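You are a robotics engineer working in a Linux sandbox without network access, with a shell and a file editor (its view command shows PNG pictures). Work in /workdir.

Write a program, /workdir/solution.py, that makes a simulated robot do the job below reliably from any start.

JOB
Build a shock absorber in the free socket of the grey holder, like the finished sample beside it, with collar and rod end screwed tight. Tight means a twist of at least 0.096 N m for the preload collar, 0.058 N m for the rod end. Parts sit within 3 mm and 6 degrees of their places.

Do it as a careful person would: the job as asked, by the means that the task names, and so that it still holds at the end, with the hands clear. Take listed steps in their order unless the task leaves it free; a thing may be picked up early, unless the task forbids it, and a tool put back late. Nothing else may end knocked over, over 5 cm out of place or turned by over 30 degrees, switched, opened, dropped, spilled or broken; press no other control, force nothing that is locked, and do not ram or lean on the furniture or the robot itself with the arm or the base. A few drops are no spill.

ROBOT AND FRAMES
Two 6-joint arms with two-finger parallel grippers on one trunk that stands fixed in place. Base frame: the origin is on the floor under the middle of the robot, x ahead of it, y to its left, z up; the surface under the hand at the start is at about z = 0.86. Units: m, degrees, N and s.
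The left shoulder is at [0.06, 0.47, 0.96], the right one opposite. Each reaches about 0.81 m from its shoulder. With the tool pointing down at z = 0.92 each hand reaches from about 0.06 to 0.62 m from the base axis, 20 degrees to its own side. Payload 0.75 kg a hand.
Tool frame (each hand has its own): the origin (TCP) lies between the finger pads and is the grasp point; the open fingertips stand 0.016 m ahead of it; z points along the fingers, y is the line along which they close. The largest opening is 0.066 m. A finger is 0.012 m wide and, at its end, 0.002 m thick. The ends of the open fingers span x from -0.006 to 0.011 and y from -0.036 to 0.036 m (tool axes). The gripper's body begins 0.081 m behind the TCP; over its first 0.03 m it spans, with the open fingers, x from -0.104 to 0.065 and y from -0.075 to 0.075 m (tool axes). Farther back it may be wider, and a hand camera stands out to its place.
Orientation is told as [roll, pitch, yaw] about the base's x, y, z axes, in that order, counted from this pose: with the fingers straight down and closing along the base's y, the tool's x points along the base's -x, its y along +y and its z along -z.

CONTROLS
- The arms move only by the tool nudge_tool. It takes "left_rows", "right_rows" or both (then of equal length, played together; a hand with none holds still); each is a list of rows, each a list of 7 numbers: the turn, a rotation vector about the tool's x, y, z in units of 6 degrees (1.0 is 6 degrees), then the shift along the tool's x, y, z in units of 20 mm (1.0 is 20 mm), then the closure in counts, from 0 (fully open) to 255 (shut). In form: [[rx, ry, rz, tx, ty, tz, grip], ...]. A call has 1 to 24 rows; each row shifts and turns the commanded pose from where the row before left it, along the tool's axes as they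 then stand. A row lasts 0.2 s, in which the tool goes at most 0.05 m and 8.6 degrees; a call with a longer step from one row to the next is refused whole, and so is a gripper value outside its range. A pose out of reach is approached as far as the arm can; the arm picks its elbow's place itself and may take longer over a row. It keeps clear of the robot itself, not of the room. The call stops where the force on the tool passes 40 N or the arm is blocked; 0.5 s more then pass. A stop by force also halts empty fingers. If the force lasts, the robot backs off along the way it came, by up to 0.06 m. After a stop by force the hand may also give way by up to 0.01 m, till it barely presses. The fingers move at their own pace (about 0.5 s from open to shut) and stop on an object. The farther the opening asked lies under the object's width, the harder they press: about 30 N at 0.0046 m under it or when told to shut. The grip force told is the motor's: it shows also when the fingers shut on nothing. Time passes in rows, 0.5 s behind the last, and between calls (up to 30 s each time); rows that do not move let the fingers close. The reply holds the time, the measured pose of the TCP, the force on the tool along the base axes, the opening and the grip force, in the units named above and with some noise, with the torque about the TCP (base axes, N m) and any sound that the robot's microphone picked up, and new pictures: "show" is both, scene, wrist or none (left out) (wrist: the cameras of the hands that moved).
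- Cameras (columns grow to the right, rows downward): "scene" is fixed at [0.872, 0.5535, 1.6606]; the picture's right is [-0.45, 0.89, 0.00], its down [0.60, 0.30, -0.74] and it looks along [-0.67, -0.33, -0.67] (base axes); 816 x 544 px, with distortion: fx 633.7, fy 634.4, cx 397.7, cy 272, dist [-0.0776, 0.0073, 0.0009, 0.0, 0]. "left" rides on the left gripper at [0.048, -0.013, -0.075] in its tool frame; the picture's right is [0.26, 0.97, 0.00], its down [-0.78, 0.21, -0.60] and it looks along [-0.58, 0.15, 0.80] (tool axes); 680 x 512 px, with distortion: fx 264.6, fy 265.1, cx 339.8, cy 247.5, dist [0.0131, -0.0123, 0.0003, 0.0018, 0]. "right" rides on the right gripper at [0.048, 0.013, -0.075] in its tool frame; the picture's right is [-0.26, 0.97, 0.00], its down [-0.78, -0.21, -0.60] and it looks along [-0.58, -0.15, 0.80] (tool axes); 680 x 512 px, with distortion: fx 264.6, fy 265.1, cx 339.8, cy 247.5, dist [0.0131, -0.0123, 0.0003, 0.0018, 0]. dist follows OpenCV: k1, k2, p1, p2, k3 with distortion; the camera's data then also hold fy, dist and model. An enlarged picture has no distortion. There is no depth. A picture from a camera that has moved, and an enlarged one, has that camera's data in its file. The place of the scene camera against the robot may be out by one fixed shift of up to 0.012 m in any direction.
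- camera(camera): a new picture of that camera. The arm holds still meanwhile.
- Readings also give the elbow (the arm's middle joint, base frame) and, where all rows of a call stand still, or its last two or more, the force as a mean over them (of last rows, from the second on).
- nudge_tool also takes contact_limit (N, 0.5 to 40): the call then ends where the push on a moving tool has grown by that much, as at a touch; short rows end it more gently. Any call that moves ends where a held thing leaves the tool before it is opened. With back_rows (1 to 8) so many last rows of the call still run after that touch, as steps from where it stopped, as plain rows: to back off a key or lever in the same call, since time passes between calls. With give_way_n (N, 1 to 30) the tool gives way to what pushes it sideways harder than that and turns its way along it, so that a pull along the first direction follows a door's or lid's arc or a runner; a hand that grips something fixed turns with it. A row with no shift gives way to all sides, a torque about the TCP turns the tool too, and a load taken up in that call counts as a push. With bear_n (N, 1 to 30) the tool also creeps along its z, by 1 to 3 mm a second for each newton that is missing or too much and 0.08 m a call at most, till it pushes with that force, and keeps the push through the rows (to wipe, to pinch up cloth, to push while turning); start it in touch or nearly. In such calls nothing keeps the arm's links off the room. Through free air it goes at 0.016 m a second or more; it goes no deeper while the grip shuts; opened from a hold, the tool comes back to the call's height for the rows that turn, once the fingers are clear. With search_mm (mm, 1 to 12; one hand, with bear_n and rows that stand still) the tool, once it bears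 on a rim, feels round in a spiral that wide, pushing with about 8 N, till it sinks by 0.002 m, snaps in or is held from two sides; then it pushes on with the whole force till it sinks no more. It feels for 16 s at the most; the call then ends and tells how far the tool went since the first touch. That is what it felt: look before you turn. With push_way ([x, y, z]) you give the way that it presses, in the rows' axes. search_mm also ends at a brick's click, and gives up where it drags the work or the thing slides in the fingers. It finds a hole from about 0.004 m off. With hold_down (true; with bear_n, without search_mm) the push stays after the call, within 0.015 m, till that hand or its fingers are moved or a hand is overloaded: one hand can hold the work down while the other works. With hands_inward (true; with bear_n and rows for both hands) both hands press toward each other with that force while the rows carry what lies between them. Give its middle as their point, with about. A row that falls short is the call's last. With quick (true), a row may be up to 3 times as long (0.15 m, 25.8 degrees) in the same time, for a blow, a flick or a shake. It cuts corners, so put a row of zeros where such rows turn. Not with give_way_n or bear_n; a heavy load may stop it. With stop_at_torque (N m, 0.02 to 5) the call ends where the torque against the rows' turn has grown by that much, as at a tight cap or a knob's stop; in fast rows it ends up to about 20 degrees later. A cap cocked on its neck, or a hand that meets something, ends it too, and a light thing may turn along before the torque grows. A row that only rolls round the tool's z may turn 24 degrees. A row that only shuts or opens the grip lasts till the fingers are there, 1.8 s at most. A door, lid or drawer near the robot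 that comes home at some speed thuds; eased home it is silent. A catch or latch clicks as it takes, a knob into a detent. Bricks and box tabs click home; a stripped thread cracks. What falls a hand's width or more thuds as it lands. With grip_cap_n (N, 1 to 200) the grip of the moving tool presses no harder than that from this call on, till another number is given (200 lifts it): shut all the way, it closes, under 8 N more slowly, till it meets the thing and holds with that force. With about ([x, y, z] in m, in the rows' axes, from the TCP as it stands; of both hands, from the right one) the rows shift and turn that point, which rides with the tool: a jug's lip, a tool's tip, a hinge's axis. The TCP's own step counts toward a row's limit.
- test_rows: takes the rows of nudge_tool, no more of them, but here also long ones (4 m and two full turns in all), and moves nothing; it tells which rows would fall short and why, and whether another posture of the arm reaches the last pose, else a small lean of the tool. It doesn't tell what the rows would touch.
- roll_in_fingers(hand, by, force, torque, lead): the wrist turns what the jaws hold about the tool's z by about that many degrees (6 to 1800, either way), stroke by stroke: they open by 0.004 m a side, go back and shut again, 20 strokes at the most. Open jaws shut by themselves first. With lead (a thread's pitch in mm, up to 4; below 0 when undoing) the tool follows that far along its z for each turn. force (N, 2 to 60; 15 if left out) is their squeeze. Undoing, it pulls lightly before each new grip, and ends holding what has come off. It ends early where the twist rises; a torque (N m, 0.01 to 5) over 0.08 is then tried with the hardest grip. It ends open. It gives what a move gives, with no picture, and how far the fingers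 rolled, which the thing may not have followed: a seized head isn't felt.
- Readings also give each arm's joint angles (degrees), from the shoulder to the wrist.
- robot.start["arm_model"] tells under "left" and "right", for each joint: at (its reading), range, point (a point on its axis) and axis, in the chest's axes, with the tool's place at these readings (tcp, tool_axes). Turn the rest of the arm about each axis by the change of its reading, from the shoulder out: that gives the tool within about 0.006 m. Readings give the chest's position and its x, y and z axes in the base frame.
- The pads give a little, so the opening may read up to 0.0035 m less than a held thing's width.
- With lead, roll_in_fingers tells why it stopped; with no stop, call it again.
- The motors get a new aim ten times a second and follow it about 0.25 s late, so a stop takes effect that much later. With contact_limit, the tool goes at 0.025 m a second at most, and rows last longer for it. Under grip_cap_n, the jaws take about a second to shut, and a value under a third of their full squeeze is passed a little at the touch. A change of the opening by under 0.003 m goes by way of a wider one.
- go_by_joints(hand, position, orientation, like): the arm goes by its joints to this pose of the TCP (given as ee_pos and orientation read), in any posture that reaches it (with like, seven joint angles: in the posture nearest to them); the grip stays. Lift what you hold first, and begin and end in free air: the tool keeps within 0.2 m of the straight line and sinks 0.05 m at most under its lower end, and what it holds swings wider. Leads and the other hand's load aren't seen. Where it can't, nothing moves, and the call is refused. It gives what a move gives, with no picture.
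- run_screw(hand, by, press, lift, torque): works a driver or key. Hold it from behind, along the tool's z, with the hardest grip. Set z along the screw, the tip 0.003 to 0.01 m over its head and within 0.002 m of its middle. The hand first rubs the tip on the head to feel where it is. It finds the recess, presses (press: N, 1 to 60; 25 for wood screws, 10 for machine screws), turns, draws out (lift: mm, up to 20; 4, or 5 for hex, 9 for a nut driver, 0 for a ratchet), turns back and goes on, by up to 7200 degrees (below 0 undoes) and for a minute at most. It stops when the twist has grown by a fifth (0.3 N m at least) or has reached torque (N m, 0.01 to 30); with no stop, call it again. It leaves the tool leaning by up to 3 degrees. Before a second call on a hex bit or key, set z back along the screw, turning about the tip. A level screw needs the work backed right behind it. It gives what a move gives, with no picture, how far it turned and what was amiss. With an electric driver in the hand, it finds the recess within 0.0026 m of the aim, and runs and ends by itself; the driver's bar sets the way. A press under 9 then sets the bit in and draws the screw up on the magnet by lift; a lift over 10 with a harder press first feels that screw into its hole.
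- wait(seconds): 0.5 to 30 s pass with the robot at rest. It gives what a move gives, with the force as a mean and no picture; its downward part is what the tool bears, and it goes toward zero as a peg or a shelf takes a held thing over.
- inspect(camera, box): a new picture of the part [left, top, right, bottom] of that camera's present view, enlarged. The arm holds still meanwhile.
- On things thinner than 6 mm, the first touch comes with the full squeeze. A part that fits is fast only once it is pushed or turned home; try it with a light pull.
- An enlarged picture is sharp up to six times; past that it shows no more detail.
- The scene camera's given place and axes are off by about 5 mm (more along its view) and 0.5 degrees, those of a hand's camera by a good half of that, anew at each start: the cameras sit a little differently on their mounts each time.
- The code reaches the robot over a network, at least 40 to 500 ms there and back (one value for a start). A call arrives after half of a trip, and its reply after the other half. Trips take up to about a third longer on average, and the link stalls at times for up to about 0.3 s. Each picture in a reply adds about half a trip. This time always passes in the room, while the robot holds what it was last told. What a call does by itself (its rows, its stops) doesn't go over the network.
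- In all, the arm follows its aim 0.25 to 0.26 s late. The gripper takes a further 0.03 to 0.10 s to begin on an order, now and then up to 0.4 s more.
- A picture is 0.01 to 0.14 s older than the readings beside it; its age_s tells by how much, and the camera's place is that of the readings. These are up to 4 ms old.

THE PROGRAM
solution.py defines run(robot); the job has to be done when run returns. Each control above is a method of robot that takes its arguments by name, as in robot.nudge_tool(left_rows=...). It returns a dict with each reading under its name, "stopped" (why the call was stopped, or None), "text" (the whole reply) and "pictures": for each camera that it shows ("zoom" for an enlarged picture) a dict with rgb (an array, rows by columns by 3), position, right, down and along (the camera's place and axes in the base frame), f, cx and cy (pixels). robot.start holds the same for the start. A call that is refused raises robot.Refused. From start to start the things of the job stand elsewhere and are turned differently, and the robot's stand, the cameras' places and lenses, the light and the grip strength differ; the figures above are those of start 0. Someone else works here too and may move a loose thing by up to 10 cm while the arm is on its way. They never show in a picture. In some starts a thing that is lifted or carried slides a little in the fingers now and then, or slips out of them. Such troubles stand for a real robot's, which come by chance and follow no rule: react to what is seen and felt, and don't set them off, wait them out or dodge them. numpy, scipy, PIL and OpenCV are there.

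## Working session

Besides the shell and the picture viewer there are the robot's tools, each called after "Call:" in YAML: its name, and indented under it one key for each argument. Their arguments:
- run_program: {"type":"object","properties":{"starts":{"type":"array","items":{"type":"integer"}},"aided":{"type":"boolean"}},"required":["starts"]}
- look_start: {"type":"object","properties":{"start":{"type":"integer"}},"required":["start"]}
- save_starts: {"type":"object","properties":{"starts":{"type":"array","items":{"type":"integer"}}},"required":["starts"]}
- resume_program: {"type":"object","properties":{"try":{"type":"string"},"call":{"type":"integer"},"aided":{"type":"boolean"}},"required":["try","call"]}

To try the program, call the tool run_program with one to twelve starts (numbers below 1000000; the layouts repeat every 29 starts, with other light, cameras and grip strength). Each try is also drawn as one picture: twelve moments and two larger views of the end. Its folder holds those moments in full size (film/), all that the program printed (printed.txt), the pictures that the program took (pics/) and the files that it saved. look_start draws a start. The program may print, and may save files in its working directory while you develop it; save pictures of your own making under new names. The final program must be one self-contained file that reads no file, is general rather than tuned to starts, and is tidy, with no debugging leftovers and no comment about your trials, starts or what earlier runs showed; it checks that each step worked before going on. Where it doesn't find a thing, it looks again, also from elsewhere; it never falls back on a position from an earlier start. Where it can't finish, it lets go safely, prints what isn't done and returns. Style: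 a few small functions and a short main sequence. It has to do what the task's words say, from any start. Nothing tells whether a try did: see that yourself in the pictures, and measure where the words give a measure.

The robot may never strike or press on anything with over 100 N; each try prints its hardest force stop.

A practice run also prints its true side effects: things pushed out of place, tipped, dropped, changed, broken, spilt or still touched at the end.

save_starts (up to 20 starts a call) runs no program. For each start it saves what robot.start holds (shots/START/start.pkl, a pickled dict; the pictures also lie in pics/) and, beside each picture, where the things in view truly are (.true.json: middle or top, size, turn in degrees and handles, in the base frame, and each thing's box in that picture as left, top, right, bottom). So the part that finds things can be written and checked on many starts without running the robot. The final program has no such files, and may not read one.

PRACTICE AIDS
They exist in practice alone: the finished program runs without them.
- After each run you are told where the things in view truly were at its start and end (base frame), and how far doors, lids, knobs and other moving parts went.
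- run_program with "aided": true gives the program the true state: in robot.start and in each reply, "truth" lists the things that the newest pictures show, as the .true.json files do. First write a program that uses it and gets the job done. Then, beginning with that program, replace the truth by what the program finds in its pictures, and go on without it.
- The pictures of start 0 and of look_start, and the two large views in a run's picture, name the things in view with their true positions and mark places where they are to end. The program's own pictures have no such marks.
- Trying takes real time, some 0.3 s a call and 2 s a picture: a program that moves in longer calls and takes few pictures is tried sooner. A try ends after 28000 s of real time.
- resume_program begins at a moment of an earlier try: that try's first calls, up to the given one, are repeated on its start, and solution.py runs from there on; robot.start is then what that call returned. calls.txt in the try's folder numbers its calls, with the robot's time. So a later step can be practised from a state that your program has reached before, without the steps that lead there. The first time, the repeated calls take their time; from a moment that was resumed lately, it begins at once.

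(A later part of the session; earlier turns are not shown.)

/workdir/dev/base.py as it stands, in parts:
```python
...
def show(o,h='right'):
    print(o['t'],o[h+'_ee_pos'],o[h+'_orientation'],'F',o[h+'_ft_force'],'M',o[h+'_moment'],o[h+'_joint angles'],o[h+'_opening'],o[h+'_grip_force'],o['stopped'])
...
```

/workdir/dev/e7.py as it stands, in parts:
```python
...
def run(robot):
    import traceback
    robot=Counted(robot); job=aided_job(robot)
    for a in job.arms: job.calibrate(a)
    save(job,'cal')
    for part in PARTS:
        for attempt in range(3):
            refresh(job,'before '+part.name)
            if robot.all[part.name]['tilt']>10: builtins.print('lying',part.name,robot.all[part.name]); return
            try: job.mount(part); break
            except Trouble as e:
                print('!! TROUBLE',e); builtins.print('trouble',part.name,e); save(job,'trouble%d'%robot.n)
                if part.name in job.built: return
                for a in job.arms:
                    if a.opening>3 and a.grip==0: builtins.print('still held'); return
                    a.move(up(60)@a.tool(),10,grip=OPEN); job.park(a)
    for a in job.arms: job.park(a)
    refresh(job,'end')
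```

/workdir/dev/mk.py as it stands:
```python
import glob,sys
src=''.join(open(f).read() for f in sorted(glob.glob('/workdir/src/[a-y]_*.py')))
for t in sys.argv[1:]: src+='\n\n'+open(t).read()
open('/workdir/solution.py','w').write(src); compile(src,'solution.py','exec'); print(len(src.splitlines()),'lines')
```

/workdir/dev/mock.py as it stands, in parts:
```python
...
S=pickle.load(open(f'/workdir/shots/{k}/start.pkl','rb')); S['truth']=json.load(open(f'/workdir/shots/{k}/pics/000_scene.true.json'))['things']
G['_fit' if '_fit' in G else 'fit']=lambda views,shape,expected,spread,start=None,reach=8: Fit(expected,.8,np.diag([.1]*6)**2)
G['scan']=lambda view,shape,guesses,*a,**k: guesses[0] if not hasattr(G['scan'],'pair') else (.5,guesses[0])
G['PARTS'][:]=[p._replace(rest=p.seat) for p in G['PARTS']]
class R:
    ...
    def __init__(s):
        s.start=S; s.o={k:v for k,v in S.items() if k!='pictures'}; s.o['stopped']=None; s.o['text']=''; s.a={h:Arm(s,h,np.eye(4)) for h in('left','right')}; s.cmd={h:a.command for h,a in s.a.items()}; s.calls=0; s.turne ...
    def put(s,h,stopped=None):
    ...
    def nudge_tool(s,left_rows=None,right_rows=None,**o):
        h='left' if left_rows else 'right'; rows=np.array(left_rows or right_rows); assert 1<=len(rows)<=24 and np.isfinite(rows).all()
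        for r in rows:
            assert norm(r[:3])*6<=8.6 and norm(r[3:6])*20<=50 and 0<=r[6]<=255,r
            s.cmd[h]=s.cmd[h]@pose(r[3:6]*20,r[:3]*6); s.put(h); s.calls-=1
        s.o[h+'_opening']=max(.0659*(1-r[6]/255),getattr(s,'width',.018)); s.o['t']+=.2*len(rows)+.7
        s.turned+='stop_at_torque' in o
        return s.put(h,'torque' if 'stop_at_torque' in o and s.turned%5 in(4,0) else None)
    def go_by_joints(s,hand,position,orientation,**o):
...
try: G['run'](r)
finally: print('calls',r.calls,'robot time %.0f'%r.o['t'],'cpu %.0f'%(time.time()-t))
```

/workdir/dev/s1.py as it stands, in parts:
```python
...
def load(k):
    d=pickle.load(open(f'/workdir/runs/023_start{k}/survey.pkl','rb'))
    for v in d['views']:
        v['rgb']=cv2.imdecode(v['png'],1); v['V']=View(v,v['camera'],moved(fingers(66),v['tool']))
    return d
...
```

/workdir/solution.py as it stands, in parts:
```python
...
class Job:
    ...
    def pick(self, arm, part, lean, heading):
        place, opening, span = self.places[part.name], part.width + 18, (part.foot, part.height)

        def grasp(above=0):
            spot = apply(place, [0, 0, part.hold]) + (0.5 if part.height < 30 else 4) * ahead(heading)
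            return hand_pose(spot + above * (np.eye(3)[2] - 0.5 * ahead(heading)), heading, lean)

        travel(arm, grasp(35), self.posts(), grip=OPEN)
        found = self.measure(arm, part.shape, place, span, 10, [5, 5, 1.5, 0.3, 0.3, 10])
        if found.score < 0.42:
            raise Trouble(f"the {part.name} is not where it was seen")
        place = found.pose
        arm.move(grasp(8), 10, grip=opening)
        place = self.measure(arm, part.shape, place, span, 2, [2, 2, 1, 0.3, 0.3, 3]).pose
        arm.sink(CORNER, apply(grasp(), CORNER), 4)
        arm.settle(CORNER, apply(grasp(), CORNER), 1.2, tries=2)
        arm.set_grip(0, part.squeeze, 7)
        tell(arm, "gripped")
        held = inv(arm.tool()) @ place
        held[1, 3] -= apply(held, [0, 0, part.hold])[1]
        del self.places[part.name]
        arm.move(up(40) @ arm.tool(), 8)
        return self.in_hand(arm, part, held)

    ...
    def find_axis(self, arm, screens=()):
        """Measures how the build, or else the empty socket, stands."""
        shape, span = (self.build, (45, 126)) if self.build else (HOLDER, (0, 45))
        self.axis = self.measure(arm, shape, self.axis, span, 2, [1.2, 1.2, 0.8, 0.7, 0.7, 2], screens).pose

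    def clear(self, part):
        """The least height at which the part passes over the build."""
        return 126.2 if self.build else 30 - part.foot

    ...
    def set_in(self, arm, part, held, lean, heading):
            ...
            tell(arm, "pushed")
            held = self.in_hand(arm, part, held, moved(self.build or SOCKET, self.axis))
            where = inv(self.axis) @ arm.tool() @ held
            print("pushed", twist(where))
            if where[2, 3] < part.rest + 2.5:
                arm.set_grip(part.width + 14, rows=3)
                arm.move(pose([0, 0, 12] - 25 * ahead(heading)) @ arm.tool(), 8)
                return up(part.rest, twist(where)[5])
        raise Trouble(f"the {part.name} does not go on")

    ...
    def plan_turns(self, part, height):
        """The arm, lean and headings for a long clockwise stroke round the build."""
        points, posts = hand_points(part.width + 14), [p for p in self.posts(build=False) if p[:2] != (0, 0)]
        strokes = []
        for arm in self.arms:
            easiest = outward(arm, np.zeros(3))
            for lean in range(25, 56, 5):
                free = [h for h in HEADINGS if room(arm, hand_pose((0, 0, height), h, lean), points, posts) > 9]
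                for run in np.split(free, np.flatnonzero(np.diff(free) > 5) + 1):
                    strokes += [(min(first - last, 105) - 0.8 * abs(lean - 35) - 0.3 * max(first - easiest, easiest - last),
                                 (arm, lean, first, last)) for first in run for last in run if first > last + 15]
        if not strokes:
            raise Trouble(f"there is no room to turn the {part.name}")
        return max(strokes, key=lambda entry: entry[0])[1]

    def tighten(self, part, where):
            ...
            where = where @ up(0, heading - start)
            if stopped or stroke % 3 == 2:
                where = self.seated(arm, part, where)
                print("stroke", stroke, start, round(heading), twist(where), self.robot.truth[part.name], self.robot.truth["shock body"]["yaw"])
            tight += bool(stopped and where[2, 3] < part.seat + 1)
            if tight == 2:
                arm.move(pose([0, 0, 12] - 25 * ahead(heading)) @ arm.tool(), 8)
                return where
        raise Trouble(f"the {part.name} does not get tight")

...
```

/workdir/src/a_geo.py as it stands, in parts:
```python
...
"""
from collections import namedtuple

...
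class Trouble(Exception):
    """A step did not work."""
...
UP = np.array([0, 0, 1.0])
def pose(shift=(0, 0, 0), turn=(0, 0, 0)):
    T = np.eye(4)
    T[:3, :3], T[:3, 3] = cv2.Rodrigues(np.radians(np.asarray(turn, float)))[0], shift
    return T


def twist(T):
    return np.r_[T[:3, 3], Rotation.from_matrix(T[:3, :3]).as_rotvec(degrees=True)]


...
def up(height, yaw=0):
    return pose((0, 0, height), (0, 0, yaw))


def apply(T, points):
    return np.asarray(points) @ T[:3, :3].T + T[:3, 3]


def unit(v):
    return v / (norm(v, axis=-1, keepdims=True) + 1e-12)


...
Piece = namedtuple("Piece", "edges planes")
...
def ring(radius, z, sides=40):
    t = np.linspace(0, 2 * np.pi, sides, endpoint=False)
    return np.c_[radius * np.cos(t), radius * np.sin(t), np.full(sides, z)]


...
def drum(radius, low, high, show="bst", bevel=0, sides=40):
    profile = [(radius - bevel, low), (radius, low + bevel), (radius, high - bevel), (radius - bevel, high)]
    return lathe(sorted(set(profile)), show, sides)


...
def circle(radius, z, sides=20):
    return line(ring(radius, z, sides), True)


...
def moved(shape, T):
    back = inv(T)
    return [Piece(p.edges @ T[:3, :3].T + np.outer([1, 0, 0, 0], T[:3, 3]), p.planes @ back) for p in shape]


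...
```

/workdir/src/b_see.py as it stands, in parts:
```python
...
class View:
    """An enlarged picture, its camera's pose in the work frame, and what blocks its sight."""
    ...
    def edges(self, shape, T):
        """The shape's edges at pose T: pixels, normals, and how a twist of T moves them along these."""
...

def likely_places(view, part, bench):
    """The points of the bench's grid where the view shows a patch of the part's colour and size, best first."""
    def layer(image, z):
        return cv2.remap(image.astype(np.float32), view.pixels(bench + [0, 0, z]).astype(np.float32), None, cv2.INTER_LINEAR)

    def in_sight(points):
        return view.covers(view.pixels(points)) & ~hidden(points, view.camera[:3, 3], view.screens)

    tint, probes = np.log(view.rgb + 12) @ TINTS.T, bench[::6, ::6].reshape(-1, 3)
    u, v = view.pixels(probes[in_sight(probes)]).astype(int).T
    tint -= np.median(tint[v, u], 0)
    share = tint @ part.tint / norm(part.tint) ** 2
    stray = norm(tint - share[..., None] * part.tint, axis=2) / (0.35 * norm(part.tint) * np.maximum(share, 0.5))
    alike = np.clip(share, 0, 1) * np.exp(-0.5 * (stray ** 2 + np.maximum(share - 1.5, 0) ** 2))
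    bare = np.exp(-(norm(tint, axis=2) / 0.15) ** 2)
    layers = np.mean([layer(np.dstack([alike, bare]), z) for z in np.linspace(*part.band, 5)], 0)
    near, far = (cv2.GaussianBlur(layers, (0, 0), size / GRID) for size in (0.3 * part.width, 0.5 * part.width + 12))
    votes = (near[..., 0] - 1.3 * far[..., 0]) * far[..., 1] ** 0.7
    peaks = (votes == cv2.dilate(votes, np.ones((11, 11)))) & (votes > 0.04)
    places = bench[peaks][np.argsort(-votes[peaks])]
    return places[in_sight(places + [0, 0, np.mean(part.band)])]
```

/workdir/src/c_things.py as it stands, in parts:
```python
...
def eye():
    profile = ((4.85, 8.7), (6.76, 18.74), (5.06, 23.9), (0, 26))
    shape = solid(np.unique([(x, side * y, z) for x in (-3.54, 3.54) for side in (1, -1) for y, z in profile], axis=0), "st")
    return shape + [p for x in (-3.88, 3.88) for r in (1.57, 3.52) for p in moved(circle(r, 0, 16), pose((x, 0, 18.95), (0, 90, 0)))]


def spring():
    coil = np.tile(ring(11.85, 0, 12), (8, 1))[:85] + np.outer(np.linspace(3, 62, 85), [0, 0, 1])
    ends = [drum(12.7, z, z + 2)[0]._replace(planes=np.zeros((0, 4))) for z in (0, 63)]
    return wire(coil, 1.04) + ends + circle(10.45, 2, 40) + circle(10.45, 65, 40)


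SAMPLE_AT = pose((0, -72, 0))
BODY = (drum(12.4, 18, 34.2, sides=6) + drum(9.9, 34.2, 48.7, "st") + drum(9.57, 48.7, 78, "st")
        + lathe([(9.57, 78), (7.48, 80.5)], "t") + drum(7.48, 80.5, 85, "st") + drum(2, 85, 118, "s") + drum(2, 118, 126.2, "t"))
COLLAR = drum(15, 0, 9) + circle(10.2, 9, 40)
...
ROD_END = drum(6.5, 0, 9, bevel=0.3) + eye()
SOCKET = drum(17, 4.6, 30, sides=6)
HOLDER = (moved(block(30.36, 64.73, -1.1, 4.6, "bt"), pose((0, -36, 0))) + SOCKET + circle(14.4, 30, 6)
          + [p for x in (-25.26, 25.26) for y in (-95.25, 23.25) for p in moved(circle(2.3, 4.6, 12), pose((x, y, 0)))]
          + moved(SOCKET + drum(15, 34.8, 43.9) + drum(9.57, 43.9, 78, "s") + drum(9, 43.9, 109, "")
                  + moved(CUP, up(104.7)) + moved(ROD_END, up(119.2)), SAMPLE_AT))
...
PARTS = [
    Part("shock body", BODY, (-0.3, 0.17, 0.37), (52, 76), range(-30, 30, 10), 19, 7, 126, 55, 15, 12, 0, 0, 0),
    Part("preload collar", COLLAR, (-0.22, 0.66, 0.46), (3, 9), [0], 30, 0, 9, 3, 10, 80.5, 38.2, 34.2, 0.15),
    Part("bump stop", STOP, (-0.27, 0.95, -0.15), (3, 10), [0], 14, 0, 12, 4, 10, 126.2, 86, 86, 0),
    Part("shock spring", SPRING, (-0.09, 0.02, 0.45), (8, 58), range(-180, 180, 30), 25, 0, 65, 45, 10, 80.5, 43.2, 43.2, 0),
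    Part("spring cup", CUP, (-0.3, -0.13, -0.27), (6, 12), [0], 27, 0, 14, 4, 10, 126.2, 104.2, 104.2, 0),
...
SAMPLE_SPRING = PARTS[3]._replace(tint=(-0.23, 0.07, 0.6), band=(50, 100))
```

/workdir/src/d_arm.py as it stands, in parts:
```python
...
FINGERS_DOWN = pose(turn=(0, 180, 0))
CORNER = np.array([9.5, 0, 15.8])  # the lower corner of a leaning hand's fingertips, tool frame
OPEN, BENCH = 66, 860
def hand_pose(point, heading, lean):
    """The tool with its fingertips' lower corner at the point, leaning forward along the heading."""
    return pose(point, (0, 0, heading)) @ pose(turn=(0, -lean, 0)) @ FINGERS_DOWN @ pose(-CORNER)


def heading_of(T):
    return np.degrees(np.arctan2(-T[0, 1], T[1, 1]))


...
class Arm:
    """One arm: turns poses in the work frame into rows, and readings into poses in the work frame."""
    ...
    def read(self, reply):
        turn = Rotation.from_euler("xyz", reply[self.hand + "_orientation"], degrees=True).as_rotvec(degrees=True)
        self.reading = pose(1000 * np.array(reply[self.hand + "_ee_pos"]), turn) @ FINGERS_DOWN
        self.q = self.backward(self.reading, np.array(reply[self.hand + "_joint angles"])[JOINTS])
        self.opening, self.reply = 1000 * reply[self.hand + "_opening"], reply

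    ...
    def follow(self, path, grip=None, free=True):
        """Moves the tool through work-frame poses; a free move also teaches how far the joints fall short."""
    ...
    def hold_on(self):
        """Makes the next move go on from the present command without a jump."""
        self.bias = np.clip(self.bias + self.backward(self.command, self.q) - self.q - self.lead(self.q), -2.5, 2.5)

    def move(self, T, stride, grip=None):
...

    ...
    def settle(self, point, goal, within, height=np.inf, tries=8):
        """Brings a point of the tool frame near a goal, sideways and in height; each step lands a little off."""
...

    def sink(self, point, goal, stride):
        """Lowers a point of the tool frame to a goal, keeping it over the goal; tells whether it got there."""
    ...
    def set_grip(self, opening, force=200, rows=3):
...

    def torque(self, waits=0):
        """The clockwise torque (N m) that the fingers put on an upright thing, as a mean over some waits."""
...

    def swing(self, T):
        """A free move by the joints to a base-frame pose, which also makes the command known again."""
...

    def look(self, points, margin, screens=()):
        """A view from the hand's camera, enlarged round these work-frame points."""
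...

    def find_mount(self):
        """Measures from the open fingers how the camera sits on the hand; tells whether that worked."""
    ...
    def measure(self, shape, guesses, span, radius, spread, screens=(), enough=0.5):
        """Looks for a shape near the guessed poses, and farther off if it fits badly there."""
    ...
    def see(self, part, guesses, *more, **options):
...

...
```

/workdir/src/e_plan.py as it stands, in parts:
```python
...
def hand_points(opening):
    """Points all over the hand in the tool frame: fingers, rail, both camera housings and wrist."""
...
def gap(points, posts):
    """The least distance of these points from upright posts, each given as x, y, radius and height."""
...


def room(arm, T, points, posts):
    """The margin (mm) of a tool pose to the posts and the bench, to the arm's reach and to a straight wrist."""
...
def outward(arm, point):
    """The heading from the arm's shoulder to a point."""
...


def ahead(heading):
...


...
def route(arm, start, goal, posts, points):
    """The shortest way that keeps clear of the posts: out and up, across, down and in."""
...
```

```bash
sleep 45; cat /tmp/p1.txt
```

```text
0 [425 -80] [l45 -5..-110] | stop r15 30>0 m9 | cup l35 -30>-55 m10 | [r35 100..-5]
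1 [ 475 -130] [l55 -25..-85] | [r35 90..-15]
2 [475  70] [l35 -5..-110] | stop l45 5>-50 m16 | spring r50 5>25 m5 | end r50 10>25 m14 | [l35 10..-95]
3 [425 -30] [l35 -5..-110] | [r35 105..0]
4 [475  20] collar l50 -20>-75 m10 | [l30 -15..-110] | cup r45 -10>10 m16 | [l35 5..-100]
5 [425  20] [l30 -15..-110] | [r35 105..0]
6 [425  20] [l30 -15..-110] | [r35 105..0]
7 [425  20] [l35 -5..-110] | cup l35 -35>-50 m11 | [r35 105..0]
8 [425  20] [l35 -5..-110] | [r35 105..0]
9 [425 -30] [l30 -15..-110] | [r35 105..0]
10 [475 -80] [l50 -10..-95] | [r35 95..-10]
11 [475 -30] [l35 -35..-95] | stop l35 -35>-50 m9 | [r35 100..-5]
12 [425  70] collar r50 10>10 m9 | [l35 -5..-110] | [l35 5..-100]
13 [475 -80] [l50 -10..-95] | [r35 95..-10]
14 [425 -30] [l35 -5..-110] | [r35 105..0]
15 [425 -80] [l45 -5..-110] | [r35 100..-5]
16 [ 425 -130] body l45 -70>-70 m16 | [r30 -15..-95] | [r35 95..-10]
17 [525 -80] body r40 0>0 m14 | collar r35 70>-10 m14 | [l45 -35..-70] | stop r30 20>5 m13 | [r35 90..-15]
18 [425  20] [l35 -5..-110] | [r35 105..0]
19 [475  20] collar l35 -50>-45 m9 | [l35 -5..-110] | [l35 5..-100]
20 [475 -30] [l40 0..-100] | stop r50 65>10 m5 | cup l50 5>-50 m15 | [r35 100..-5]
21 [425 -80] [l45 -5..-110] | [r35 100..-5]
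22 [ 525 -130] [r30 -15..-50] | end r45 5>20 m10 | [r35 90..-15]
23 [425 -30] collar l45 5>-40 m11 | [l35 -5..-110] | [r35 105..0]
24 [525  20] collar r50 90>10 m9 | [l45 5..-100] | cup l40 -40>-45 m10 | end r45 75>25 m15 | [l55 10..-95]
25 [475  20] [l35 -5..-110] | [l35 5..-100]
26 [425 -30] [l35 -5..-110] | [r35 105..0]
27 [475  20] [l35 -5..-110] | cup r45 80>10 m16 | [l35 5..-100]
28 [475 -80] collar l45 -50>-55 m20 | [l45 -15..-90] | stop l45 -70>-55 m17 | [r35 95..-10]
```

```bash
cd /workdir && sed -i '/self.parked = None/d' src/d_arm.py && cat > src/f_job.py <<'E'


# ---------------------------------------------------------------- the bench

# Fingertips, heading and lean of the left hand, which the right one mirrors: lookouts in the base frame
# with their height over the bench, close views in the work frame.
LOOKOUTS = [((200, 170, 290), -10, 28), ((330, 330, 270), -60, 35), ((230, 150, 270), -10, 10), ((280, 80, 240), 0, 30)]
CLOSE_VIEWS = [((-110, 30, 200), -25, 20), ((-130, 110, 185), -55, 35), ((-170, 0, 170), 0, 30),
               ((-150, -60, 180), 15, 25), ((-120, 20, 170), -20, 40)]
SEARCHED = np.stack(np.meshgrid(np.arange(200, 640, GRID), np.arange(-500, 400, GRID), [BENCH]), -1)[:, :, 0]
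# Posts to keep clear of: the holder, the build, and the back of the bench with its tools and bottles.
HOLDER_POSTS, BUILD_POSTS = [(0, -72, 16, 146), (0, 0, 40, 8), (0, -72, 40, 8)], [(0, 0, 17, 31), (0, 0, 15, 146)]
BACK_POSTS = [(10070, 0, 10000, 36), (130, -120, 60, 108), (130, -270, 65, 75)]


class Bench:
    """What is known of the things on the bench, and how the hands move and look among them."""

    def __init__(self, robot):
        self.robot, self.arms = robot, [Arm(robot, hand) for hand in ("left", "right")]
        self.places, self.block, self.done, self.build, self.axis = {}, [], [], [], np.eye(4)

    def posts(self, without=None):
        """What stands about besides the build."""
        loose = [(*self.places[p.name][:2, 3], max(p.width / 2, 10), p.height)
                 for p in PARTS if p.name in self.places and p is not without]
        return HOLDER_POSTS + BACK_POSTS + self.block + loose

    def travel(self, arm, goal, grip=None, load=()):
        """Takes a hand to the goal, once the other one is out of the way."""
        self.park(self.arms[arm is self.arms[0]])
        points = np.r_[hand_points(max(arm.grip, arm.opening, grip or 0)), np.reshape(load, (-1, 3))]
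        arm.follow(route(arm, arm.tool(), goal, self.posts() + BUILD_POSTS, points), grip)

    def park(self, arm):
        home = pose((250, arm.side * 420, BENCH + 290)) @ FINGERS_DOWN
        if norm(arm.command - home) > 1:
            if arm.sightings:
                arm.follow(route(arm, arm.tool(), arm.stand @ home, self.posts() + BUILD_POSTS, hand_points(arm.opening)))
            arm.swing(home)

    def look_out(self, arm, point, heading, lean):
        mirrored = hand_pose(np.multiply(point, [1, arm.side, 1]), arm.side * heading, lean)
        self.travel(arm, arm.stand @ up(BENCH) @ mirrored, OPEN)

    def look_close(self, arm, point, heading, lean):
        self.travel(arm, hand_pose(np.multiply(point, [1, arm.side, 1]) - [0, 20, 0], arm.side * heading, lean), OPEN)

    def find_holder(self, arm):
        """Puts the arm's work frame on the holder, which it knows by the sample's spring."""
        stand = arm.stand
        for lookout in LOOKOUTS:
            self.look_out(arm, *lookout)
            area = apply(stand, SEARCHED)
            for place in likely_places(arm.look(area[::20, ::20], 0), SAMPLE_SPRING, area)[:3]:
                arm.stand = SAMPLE_AT @ pose(-place) @ stand
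                if arm.sight(45):
                    return
            arm.stand = stand
        raise Trouble("the holder is not to be seen")

    def calibrate(self, arm):
        """Learns how the camera sits on the hand, where the holder is, and how far the arm's readings err."""
        for point, heading, _ in LOOKOUTS:
            self.look_out(arm, point, heading, 0)
            if arm.find_mount():
                break
        self.find_holder(arm)
        for view in CLOSE_VIEWS:
            self.look_close(arm, *view)
            arm.sight(25)
        if len(arm.sightings) < 3:
            raise Trouble("the holder is not seen well enough")

    def survey(self):
        """Looks over the bench from one lookout after the other, until it knows where all loose parts are."""
        for lookout, arm in product(LOOKOUTS, self.arms[::-1]):
            missing = [part for part in PARTS if part.name not in [*self.places, *self.done]]
            if not missing:
                return
            self.look_out(arm, *lookout)
            arm.sight(15, self.build)
            area = apply(arm.stand, SEARCHED) * [1, 1, 0]
            view = arm.look(area[::20, ::20], 0, moved(drum(19, 0, 150), SAMPLE_AT) + drum(19, 0, 150 if self.build else 32))
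            for part in missing:
                places = [place for place in likely_places(view, part, area) if gap(place[None], self.posts()) > -3]
                for place in places[:3]:
                    found = arm.see(part, [pose(place)], 20, [15, 15, 1.5, 0.3, 0.3, 10], enough=0)
                    if found.score > 0.45:
                        self.places[part.name] = pose(found.pose[:3, 3] * [1, 1, 0], (0, 0, twist(found.pose)[5]))
                        self.block = self.block or [(*found.pose[:2, 3], 29, 26)] * (part.shape is BODY)
                        break

    def locate(self, part):
        """Tells whether the part stands loose on the bench, and looks for it if need be."""
        if part.name not in self.places:
            self.survey()
        return part.name in self.places

    def free_spot(self, part):
        """An empty spot in front of the holder, as near the robot's middle as may be."""
        spots = np.array([(x, y, 0) for x in (-140, -110) for y in range(-160, 161, 20)])
        return max(spots, key=lambda spot: min(gap(spot[None], self.posts(part)), 55)
                   - 0.1 * abs(apply(inv(self.arms[0].stand), spot)[1]))

    def sight(self, arm, screens):
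        if arm.sight(15, self.build + screens):
            self.axis = np.eye(4)

    def find_axis(self, arm, screens):
        """Measures how the build, or else the empty socket, stands."""
        shape, span = (self.build, (45, 126)) if self.build else (HOLDER, (0, 45))
        found = arm.measure(shape, [self.axis], span, 2, [1.2, 1.2, 0.8, 0.7, 0.7, 2], screens, 0.42)
        if found.score > 0.3:
            self.axis = found.pose

    def seated(self, arm, part, height):
        """Checks that the part sits on the build near this height; tells its pose there."""
        if self.build:
            self.find_axis(arm, moved(drum(part.width / 2, part.foot, part.height), self.axis @ up(height)))
        guesses = [self.axis @ up(height + z) for z in (0, -3, 3)]
        found = arm.see(part, guesses, 2, [1, 1, 3, 1, 1, 10], moved(self.build, self.axis), 0.45)
        where = inv(self.axis) @ found.pose
        if found.score < 0.35 or norm(where[:2, 3]) > 3 or not part.seat - 2.5 < where[2, 3] < part.rest + 2.5:
            raise Trouble(f"the {part.name} is not seen in its place")
        return where


# ---------------------------------------------------------------- carrying a part

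HEADINGS = range(-110, 111, 5)
Way = namedtuple("Way", "score margin arm lean take put")


def passing_height(part):
    """The least height at which the part passes over what it goes on."""
    return 30 - part.foot if part.shape is BODY else 126.2


def plan_way(bench, part, source, spot=None):
    """The way with the most room to take the part at the source and set it on the build, or down at a spot."""
    points, posts, ways = hand_points(part.width + 18), bench.posts(part), []
    ends = [(source[:3, 3], (0, 35), posts + BUILD_POSTS),
            (np.zeros(3), (part.seat, passing_height(part) + 20), posts) if spot is None else (spot, (0, 30), posts + BUILD_POSTS)]
    for arm, lean in product(bench.arms, range(15, 51, 5)):
        def merit(heading, place, heights, posts):
            margin = min(room(arm, hand_pose(place + (part.hold + z) * UP, heading, lean), points, posts) for z in heights)
            aside = abs(heading - outward(arm, place))
            return min(margin, 16, 3 * margin - 20) - 0.04 * aside - max(aside - 110, 0), margin

        takes, puts = ({heading: merit(heading, *end) for heading in HEADINGS} for end in ends)
        for take in HEADINGS:
            put = take - 5 * round(twist(source)[5] / 5) if part.shape is BODY else max(puts, key=puts.get)
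            if put in puts:
                scores, margins = zip(takes[take], puts[put])
                ways.append(Way(sum(scores) - 0.15 * abs(lean - 30), min(margins), arm, lean, take, put))
    return max(ways, key=lambda way: way.score)


def let_go(arm, part):
    arm.set_grip(part.width + 14)
    arm.move(pose(12 * UP - 25 * ahead(heading_of(arm.tool()))) @ arm.tool(), 8)


class Carry:
    """One hand with one part, from taking it to letting it go; `held` is the part's pose in the tool frame."""

    def __init__(self, bench, part, way):
        self.bench, self.part, self.way, self.arm = bench, part, way, way.arm
        self.source, self.held = bench.places[part.name], None

    def deliver(self, spot=None):
        """Sets the part on the build or down at a spot; after trouble it goes back where it came from."""
        try:
            self.pick()
            self.set_in() if spot is None else self.set_down(spot, self.way.put)
        finally:
            if self.holding():
                self.set_down(self.source[:3, 3], self.way.take)

    def holding(self):
        return self.held is not None and self.arm.grip == 0 and self.arm.opening > self.part.width / 3

    def find(self, radius, spread):
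        """Measures the part on the bench from close by."""
        part, expected = self.part, self.source
        found = self.arm.see(part, [expected], radius, spread)
        if found.score < 0.42:
            self.bench.places.clear()
            raise Trouble(f"the {part.name} is not where it was seen")
        self.source = self.bench.places[part.name] = found.pose
        if norm((found.pose - expected)[:2, 3]) > 15:
            raise Trouble(f"the {part.name} has moved")

    def pick(self):
        arm, part, forward = self.arm, self.part, ahead(self.way.take)

        def grasp(above=0):
            spot = apply(self.source, part.hold * UP) + (0.5 if part.height < 30 else 4) * forward
            return hand_pose(spot + above * (UP - 0.5 * forward), self.way.take, self.way.lean)

        self.bench.travel(arm, grasp(35), OPEN)
        self.find(10, [5, 5, 1.5, 0.3, 0.3, 10])
        arm.move(grasp(8), 10, part.width + 18)
        self.find(2, [2, 2, 1, 0.3, 0.3, 3])
        arm.sink(CORNER, apply(grasp(), CORNER), 4)
        arm.settle(CORNER, apply(grasp(), CORNER), 1.2, tries=2)
        arm.set_grip(0, part.squeeze, 7)
        self.held = inv(arm.tool()) @ self.bench.places.pop(part.name)
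        self.held[1, 3] -= apply(self.held, part.hold * UP)[1]
        arm.move(up(40) @ arm.tool(), 8)
        self.check()

    def check(self, screens=()):
        """Measures how the part lies in the hand; it may have slid or swung between the pads."""
        if not self.holding():
            raise Trouble(f"the {self.part.name} is not in the hand")
        tool = self.arm.tool()
        found = self.arm.see(self.part, [tool @ self.held], 2, [1.5, 1.5, 1.5, 2, 2, 10], screens, 0)
        if found.score < 0.55:
            swung = [tool @ up(10) @ pose(turn=(0, angle, 0)) @ up(-10) @ self.held for angle in sorted(range(-30, 31, 6), key=abs)]
            other = self.arm.see(self.part, swung, 12, [5, 2, 5, 8, 8, 10], screens, 0)
            found = other if other.score > found.score + 0.05 else found
        if found.score > 0.3:
            self.held = inv(tool) @ found.pose

    def shape(self):
        return moved(self.part.shape, self.arm.tool() @ self.held)

    def tool_for(self, T, heading):
        """The tool pose that holds the part at T, turned about its axis to suit the heading."""
        x, y, _ = (hand_pose((0, 0, 0), heading, self.way.lean) @ self.held)[:3, 0]
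        yaw = np.degrees(np.arctan2(y, x))
        return T @ up(0, 60 * round(yaw / 60) if self.part.shape is BODY else yaw) @ inv(self.held)

    def travel(self, goal):
        rims = np.r_[ring(self.part.width / 2, self.part.foot, 8), ring(self.part.width / 2, self.part.height, 8)]
        self.bench.travel(self.arm, goal, load=apply(self.held, rims))
        self.check()

    def set_down(self, spot, heading):
        """Stands the part on the bench."""
        self.travel(self.tool_for(pose(spot + 30 * UP), heading))
        self.arm.move(self.tool_for(pose(spot + 25 * UP), heading), 6)
        self.arm.sink(apply(self.held, self.part.foot * UP), spot + (self.part.foot - 2) * UP, 4)
        let_go(self.arm, self.part)
        self.bench.places[self.part.name] = pose(spot)

    def set_in(self):
        """Brings the part over the build, lowers it to where it rests and lets go."""
        arm, part, bench = self.arm, self.part, self.bench

        def over(height):
            return self.tool_for(bench.axis @ up(passing_height(part) + height), self.way.put)

        def spot(height):
            return apply(bench.axis, (height + part.foot) * UP)

        self.travel(pose(-60 * ahead(self.way.put)) @ over(20))
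        bench.sight(arm, self.shape())
        arm.move(over(20), 10)
        for _ in range(4):
            try:
                arm.move(over(7), 3)
                self.check()
                bench.find_axis(arm, self.shape())
                foot = apply(self.held, part.foot * UP)
                arm.sink(foot, spot(part.meet + 2.5), 7)
                arm.settle(foot, spot(part.meet), 0.5)
                if arm.sink(foot, spot(max(part.meet - 4, part.rest - 1)), 2.5):
                    arm.sink(foot, spot(part.rest), 7)
                self.check(moved(bench.build or SOCKET, bench.axis))
                if (inv(bench.axis) @ arm.tool() @ self.held)[2, 3] < part.rest + 2.5:
                    return let_go(arm, part)
            finally:
                if self.holding():
                    arm.move(over(20), 10)
        raise Trouble(f"the {part.name} does not go on")


def bring(bench, part):
    """Takes the part to the build, by way of a free spot if that gives more room; tells which arm did."""
    source = bench.places[part.name]
    way = plan_way(bench, part, source)
    if way.margin < 8 and part.shape is not BODY:
        spot = bench.free_spot(part)
        first, then = plan_way(bench, part, source, spot), plan_way(bench, part, pose(spot))
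        if min(first.margin, then.margin) > way.margin + 3:
            Carry(bench, part, first).deliver(spot)
            way = then
    if way.margin < -3:
        raise Trouble(f"there is no room to take the {part.name}")
    Carry(bench, part, way).deliver()
    return way.arm


# ---------------------------------------------------------------- screwing

def plan_strokes(bench, part, height):
    """The arm, lean and headings for a long clockwise stroke round the build."""
    points, strokes = hand_points(part.width + 14), []
    for arm, lean in product(bench.arms, range(20, 56, 5)):
        easiest = outward(arm, np.zeros(3))
        free = [h for h in HEADINGS if room(arm, hand_pose(height * UP, h, lean), points, bench.posts()) > 9]
        for run in np.split(free, np.flatnonzero(np.diff(free) > 5) + 1):
            strokes += [(min(first - last, 105) - abs(lean - 35) - 0.3 * max(first - easiest, easiest - last),
                         (arm, lean, first, last)) for first in run for last in run if first > last + 15]
    if not strokes:
        raise Trouble(f"there is no room to turn the {part.name}")
    return max(strokes, key=lambda entry: entry[0])[1]


def arc(spot, start, end, lean):
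    return [hand_pose(spot, heading, lean) for heading in np.linspace(start, end, int(abs(end - start) / 7) + 2)]


def turn(arm, part, spot, start, end, lean, torques):
    """Grips the part and turns it; tells the heading reached, and whether the part withstood its torque."""
    arm.settle(CORNER, spot, 2, 1.8, 3)
    arm.hold_on()
    arm.set_grip(0)
    stages, stuck = np.linspace(start, end, int((start - end) / 36) + 2), False
    for a, b in zip(stages, stages[1:]):  # in stages, because a stuck part would roll the fingers off
        arm.follow(arc(spot - UP, a, b, lean), free=False)
        idle = np.median(torques)
        torques.append(arm.torque())
        stuck = torques[-1] - idle > 0.6 * part.torque and arm.torque(4) - idle > part.torque
        if stuck:
            break
    arm.follow(arc(spot, b, b, lean), part.width + 14, free=False)
    return b, stuck


def tighten(bench, part, where):
    """Screws the part down stroke by stroke, until it has withstood its torque on its seat three times."""
    hold = 0.5 if part.shape is COLLAR else 10
    arm, lean, first, last = plan_strokes(bench, part, part.seat + hold)
    heading, torques, tight = (first + last) / 2, [0.02] * 3, 0

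    def spot():
        return apply(bench.axis, (where[2, 3] + hold) * UP)

    bench.travel(arm, hand_pose(spot() + 20 * UP - 40 * ahead(heading), heading, lean), part.width + 14)
    bench.sight(arm, moved(part.shape, where))
    where = bench.seated(arm, part, where[2, 3])
    arm.move(hand_pose(spot(), heading, lean), 6)
    try:
        for count in range(1, 121):
            square = first - (first - twist(bench.axis @ where)[5]) % 90  # where the pads meet the eye's flats
            start = square if part.shape is ROD_END and square > last + 30 else first
            arm.follow(arc(spot(), heading, start, lean))
            heading, stuck = turn(arm, part, spot(), start, last, lean, torques)
            where = where @ up(0, heading - start)
            if stuck or count % 3 == 0:
                where = bench.seated(arm, part, where[2, 3])
            tight += stuck and where[2, 3] < part.seat + 1
            if tight == 3:
                return where
        raise Trouble(f"the {part.name} does not get tight")
    finally:
        let_go(arm, part)


# ---------------------------------------------------------------- the job

def mount(bench, part):
    """Puts one part in its place for good, with a fresh look and a new try after any trouble."""
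    released = False
    for attempt in range(8):
        try:
            if not released and bench.locate(part):
                arm, released = bring(bench, part), True
            else:
                arm, released = bench.arms[attempt % 2], False
                bench.look_close(arm, *CLOSE_VIEWS[attempt % len(CLOSE_VIEWS)])
                bench.sight(arm, [])
            where = bench.seated(arm, part, part.rest)
            if part.torque:
                where = tighten(bench, part, where)
            bench.build = bench.build + moved(part.shape, where if bench.build else np.eye(4))
            return bench.done.append(part.name)
        except (Trouble, bench.robot.Refused) as trouble:
            reason = trouble
    raise reason


def withdraw(bench):
    for arm in bench.arms:
        try:
            bench.park(arm)
        except (Trouble, bench.robot.Refused) as trouble:
            print(f"The {arm.hand} hand could not be parked: {trouble}.")


def run(robot):
    bench = Bench(robot)
    try:
        withdraw(bench)
        for arm in bench.arms:
            bench.calibrate(arm)
        for part in PARTS:
            mount(bench, part)
        print("The shock absorber is built, with collar and rod end tight.")
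    except (Trouble, robot.Refused) as trouble:
        print(f"Not done: {', '.join(p.name for p in PARTS if p.name not in bench.done)}; {trouble}.")
    withdraw(bench)
E
sed -i 's/^from collections import namedtuple/from collections import namedtuple\nfrom itertools import product/' src/a_geo.py
cat > dev/hooks.py <<'E'
import pickle,os,time,sys,types,builtins,functools,traceback
_m=types.ModuleType('devtypes'); sys.modules['devtypes']=_m; _m.Piece=Piece; Piece.__module__='devtypes'
_log=open('log.txt','w',buffering=1)
def log(*a): builtins.print(*a,file=_log)
np.set_printoptions(suppress=True,linewidth=220,precision=1)
_fit=fit; _N=[0]
def draw(view,shape,T):
    im=np.clip(view.rgb,0,255).astype(np.uint8)[...,::-1].copy()
    for u in view.edges(shape,T)[0]: cv2.circle(im,tuple(np.round(u*16).astype(int)),14,(0,255,0),-1,cv2.LINE_AA,4)
    return im
def label(shape):
    for k,v in globals().items():
        if v is shape and k.isupper(): return k
    return 'BUILD' if len(shape)>=len(BODY) and shape[0].planes.shape==BODY[0].planes.shape and np.allclose(shape[0].planes,BODY[0].planes) else 'FINGERS'
def fit(view,shape,expected,start,spread,reach=8):
    f=_fit(view,shape,expected,start,spread,reach); _N[0]+=1
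    who=next((fr.name for fr in traceback.extract_stack()[::-1] if fr.name not in('fit','measure','see','g')),'')
    log(f'  fit{_N[0]:03d} {who} {label(shape)} {f.score:.2f} off',twist(inv(expected)@f.pose),'at',f.pose[:3,3])
    cv2.imwrite(f'fit{_N[0]:03d}.jpg',draw(view,shape,f.pose))
    pickle.dump(dict(shape=[tuple(p) for p in shape] if label(shape) in('BUILD','FINGERS') else None,label=label(shape),who=who,pose=f.pose,expected=expected,start=start,spread=spread,score=f.score,views=[pack(view)]),open(f'fit{_N[0]:03d}.pkl','wb'))
    return f
def pack(v): return dict(png=cv2.imencode('.png',v.picture['rgb'])[1],f=v.f,cx=v.centre[0],cy=v.centre[1],camera=v.camera,screens=[tuple(p) for p in v.screens],**getattr(v,'info',{}))
_init=View.__init__
def _keep(s,picture,*a): _init(s,picture,*a); s.picture=picture
View.__init__=_keep
_look=Arm.look
def _look2(s,*a):
    v=_look(s,*a); v.info=dict(tool=s.tool(),opening=s.opening,hand=s.hand,mount=s.mount,q=s.q); return v
Arm.look=_look2
def state(arm):
    o=arm.reply;h=arm.hand
    return f"{h[0]} n={arm.robot.n} t={o['t']:.0f} corner {apply(arm.tool(),CORNER)} F {o[h+'_ft_force']} open {arm.opening:.1f} q {arm.q.round().astype(int)}"
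def spy(owner,name,show):
    f=owner[name] if isinstance(owner,dict) else getattr(owner,name)
    def g(*a,**k):
        try: r=f(*a,**k)
        except Trouble as e:
            if not getattr(e,'told',0): e.told=1; log('!! TROUBLE in',name,':',e); builtins.print('trouble:',str(e)[:90])
            raise
        s=show(r,*a,**k)
        if s is not None: log(name,s)
        return r
    owner.__setitem__(name,g) if isinstance(owner,dict) else setattr(owner,name,g)
G=globals()
def _lp(r,view,part,area):
    if not hasattr(view,'saved'): view.saved=1; pickle.dump(dict(views=[pack(view)]),open(f'wide{_N[0]:03d}.pkl','wb'))
    return part.name+' '+str(r[:4,:2].round().astype(int).tolist())
spy(G,'likely_places',_lp)
spy(G,'plan_way',lambda w,b,p,*a:f"--- {p.name} {w.arm.hand} lean {w.lean} take {w.take} put {w.put} margin {w.margin:.0f} {a[1:]}")
spy(G,'plan_strokes',lambda r,*a:f"{r[0].hand} {r[1:]}")
spy(G,'route',lambda r,arm,s,g,posts,pts:f"{len(r)} rows least room {min(room(arm,T,pts,posts) for T in r):.0f} ends {room(arm,s,pts,posts):.0f} {room(arm,g,pts,posts):.0f}")
spy(G,'turn',lambda r,arm,p,spot,start,end,lean,tq:f"{start:.0f}>{r[0]:.0f} {'STUCK' if r[1] else ''} tq {[round(float(x),2) for x in tq[-3:]]} idle {np.median(tq):.2f} off {apply(arm.tool(),CORNER)-spot}")
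spy(Arm,'torque',lambda r,arm,waits=0:f"mean {r:.2f} open {arm.opening:.1f} grip {arm.reply[arm.hand+'_grip_force']}" if waits else None)
spy(Arm,'sink',lambda r,arm,p,g,s:f"{r} err {apply(arm.tool(),p)-g} "+state(arm))
spy(Arm,'settle',lambda r,arm,p,g,w,*a,**k:f"err {apply(arm.tool(),p)-g}" if w!=2 else None)
spy(Arm,'send',lambda *a,**k:None)
spy(Arm,'learn',lambda r,arm,*a:f"{arm.hand} offsets {arm.offsets} origin {twist(inv(arm.stand))}")
spy(Bench,'travel',lambda r,b,arm,g,*a,**k:f"err {(arm.tool()-g)[:3,3]} "+state(arm))
spy(Bench,'seated',lambda r,b,arm,p,h:f"{p.name} {twist(r)}")
spy(Carry,'check',lambda r,c,*a:f"held {twist(c.held)} open {c.arm.opening:.1f}")
for n in('find','set_in','set_down','pick'): spy(Carry,n,lambda *a,**k:None)
for n in('find_holder','calibrate'): spy(Bench,n,lambda *a,**k:None)
for n in('tighten','bring'): spy(G,n,lambda *a,**k:None)
class Counted:
    def __init__(s,r): s.r=r; s.n=0; s.start=r.start; s.Refused=r.Refused
    def __getattr__(s,k):
        f=getattr(s.r,k)
        def g(**kw):
            try: o=f(**kw)
            except s.Refused as e: log('!! REFUSED',k,e); builtins.print('refused',k); raise
            s.n+=1
            extra=[l for l in o.get('text','').splitlines() if not any(l.startswith(x+':') for x in o)]
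            if k!='inspect' and (extra or o.get('stopped')) and k!='wait': log('   >>',s.n,k,o.get('stopped'),extra)
            return o
        return g
def save(bench,name):
    r=bench.robot
    d=dict(job={k:v for k,v in vars(bench).items() if k not in('robot','arms')},arms=[{k:v for k,v in vars(a).items() if k!='robot'} for a in bench.arms],start=r.start,n=r.n,N=_N[0])
    pickle.dump(d,open(f'{name}.pkl','wb')); log('== saved',name,'at call',r.n,'real %.0f'%(time.time()-_T0),'cpu %.0f'%time.process_time())
def restore(robot,path):
    d=pickle.load(open(path,'rb')); robot.start=d['start']; robot.n=d['n']; _N[0]=d['N']; b=Bench.__new__(Bench); vars(b).update(d['job']); b.robot=robot; b.arms=[]
    for v in d['arms']: a=Arm.__new__(Arm); vars(a).update(v); a.robot=robot; b.arms.append(a)
    return b
_T0=time.time(); _mount=mount
def mount(bench,part):
    save(bench,'before_'+part.name.split()[-1]); _mount(bench,part)
_run=run
def run(robot): _run(Counted(robot)); log('== end real %.0f'%(time.time()-_T0),'cpu %.0f'%time.process_time())
E
python3 - <<'E'
s=open('/workdir/dev/mock.py').read()
s=s.replace("lambda views,shape,expected,spread,start=None,reach=8:","lambda view,shape,expected,start,spread,reach=8:")
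s=s.replace("G['scan']=lambda view,shape,guesses,*a,**k: guesses[0] if not hasattr(G['scan'],'pair') else (.5,guesses[0])","""G['scan']=lambda view,shape,guesses,*a,**k: (guesses[len(guesses)//2] if shape is G['BODY'] and len(guesses)==6 else guesses[3] if shape is G['BODY'] else guesses[0],)*2
TR={x['name']:1000*np.array(x['centre']) for c in('scene','left','right') for x in json.load(open(f'/workdir/shots/{k}/pics/000_{c}.true.json'))['things']}
O=TR['shock body']+[50,-88,0]
def lp(view,part,area):
    if part is G['SAMPLE_SPRING']: return np.array([(O+[0,-72,0])*[1,1,0]])
    return np.array([(TR[part.name]-O)*[1,1,0]])
G['likely_places']=lp""")
s=s.replace("Arm(s,h,np.eye(4))","Arm(s,h)")
s=s.replace("""        s.turned+='stop_at_torque' in o
        return s.put(h,'torque' if 'stop_at_torque' in o and s.turned%5 in(4,0) else None)""","""        s.turned=s.turned+1 if r[6]==255 else s.turned; s.o[h+'_moment']=[0,0,.3*(s.turned%16>12)]
        return s.put(h)""")
open('/workdir/dev/mock.py','w').write(s)
E
python3 dev/mk.py dev/hooks.py && python3 dev/mock.py 2; grep -E "plan|route|TROUBLE|==" /tmp/mock_start2/log.txt | cut -c1-150 | awk '{printf "%s; ", $0} END {print ""}' | sed 's/route//g; s/rows least room/r/g'
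```

```text
1133 lines
The shock absorber is built, with collar and rod end tight.
calls 390 robot time 475 cpu 20
 11 r 63 ends 63 63;  7 r 63 ends 63 73;  10 r 67 ends 73 67;  9 r 49 ends 67 49;  11 r 46 ends 49 71;  6 r -1 ends 71 -1;  10 r -1 ends -1 54;  15 r 54 ends 54 63;  11 r 63 ends 63 63;  7 r 63 ends 63 73;  12 r -5 ends 73 -5;  9 r -4 ends -4 48;  11 r 2 ends 48 2;  6 r -87 ends 2 -87;  10 r -3 ends -3 59; == saved before_body at call 34 real 2 cpu 3;  12 r 57 ends 57 73; plan_way --- shock body left lean 30 take -40 put -40 margin 28 ();  12 r 59 ends 73 63;  14 r 23 ends 63 23;  4 r 26 ends 21 26; == saved before_collar at call 74 real 4 cpu 5; plan_way --- preload collar left lean 30 take -60 put -35 margin 17 ();  9 r 27 ends 17 36;  9 r 28 ends 36 31; plan_strokes left (35, np.int64(-5), np.int64(-110));  6 r 10 ends 10 23; == saved before_stop at call 184 real 9 cpu 9; plan_way --- bump stop left lean 45 take 5 put -50 margin 16 ();  10 r 10 ends 10 23;  14 r 22 ends 34 22; == saved before_spring at call 217 real 11 cpu 12; plan_way --- shock spring right lean 50 take 5 put 25 margin 5 (); plan_way --- shock spring right lean 30 take 40 put 60 margin 32 (array([-140,  -80,    0]),); plan_way --- shock spring left lean 30 take -60 put -45 margin 33 ();  17 r 7 ends 7 63;  16 r 28 ends 63 28;  9 r 33 ends 35 36;  18 r 10 ends 10 63;  18 r 28 ends 63 28;  9 r 33 ends 40 33; == saved before_cup at call 281 real 15 cpu 15; plan_way --- spring cup left lean 30 take -55 put -45 margin 17 ();  9 r 20 ends 20 27;  8 r 27 ends 27 32; == saved before_end at call 310 real 17 cpu 17; plan_way --- rod end right lean 50 take 10 put 25 margin 14 ();  17 r 10 ends 10 63;  18 r 19 ends 63 19;  10 r 21 ends 19 39; plan_strokes left (35, np.int64(10), np.int64(-95));  20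 r 30 ends 7 63;  16 r 24 ends 63 24;  16 r 6 ends 6 63; == end real 20 cpu 21; 
```

```bash
cd /workdir && python3 - <<'E'
s=open('src/f_job.py').read()
s=s.replace('''        self.travel(arm, hand_pose(np.multiply(point, [1, arm.side, 1]) - [0, 20, 0], arm.side * heading, lean), OPEN)
''','''        goal = hand_pose(np.multiply(point, [1, arm.side, 1]) - [0, 20, 0], arm.side * heading, lean)
        wrist = apply(goal, [0, 0, -200]) - apply(arm.stand, arm.pivots[1])
        too_far = max(norm(wrist[:2]) - np.sqrt(580 ** 2 - wrist[2] ** 2), 0)
        self.travel(arm, pose(-too_far * unit(wrist * [1, 1, 0])) @ goal, OPEN)
''')
open('src/f_job.py','w').write(s)
E
cat > dev/lg.sh <<'E'
#!/bin/bash
sed 's/np.int64//g; s/  */ /g; s/\[ /[/g; s/ \]/]/g' /workdir/runs/$1/log.txt | cut -c1-${2:-150}
E
python3 dev/mk.py dev/hooks.py && for k in 2 22; do python3 dev/mock.py $k; grep -E "route" /tmp/mock_start$k/log.txt | awk '{printf "%s ", $6} END {print ""}'; done
```

```text
1136 lines
The shock absorber is built, with collar and rod end tight.
calls 390 robot time 475 cpu 20
63 63 67 49 46 22 22 54 63 63 22 22 22 22 22 59 59 23 26 27 28 10 10 22 7 28 33 10 28 33 20 27 10 19 21 30 24 6 
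The shock absorber is built, with collar and rod end tight.
calls 401 robot time 467 cpu 19
63 63 22 22 22 22 22 22 63 63 68 56 47 59 46 46 23 16 20 25 10 5 37 12 26 20 25 20 26 8 17 
```

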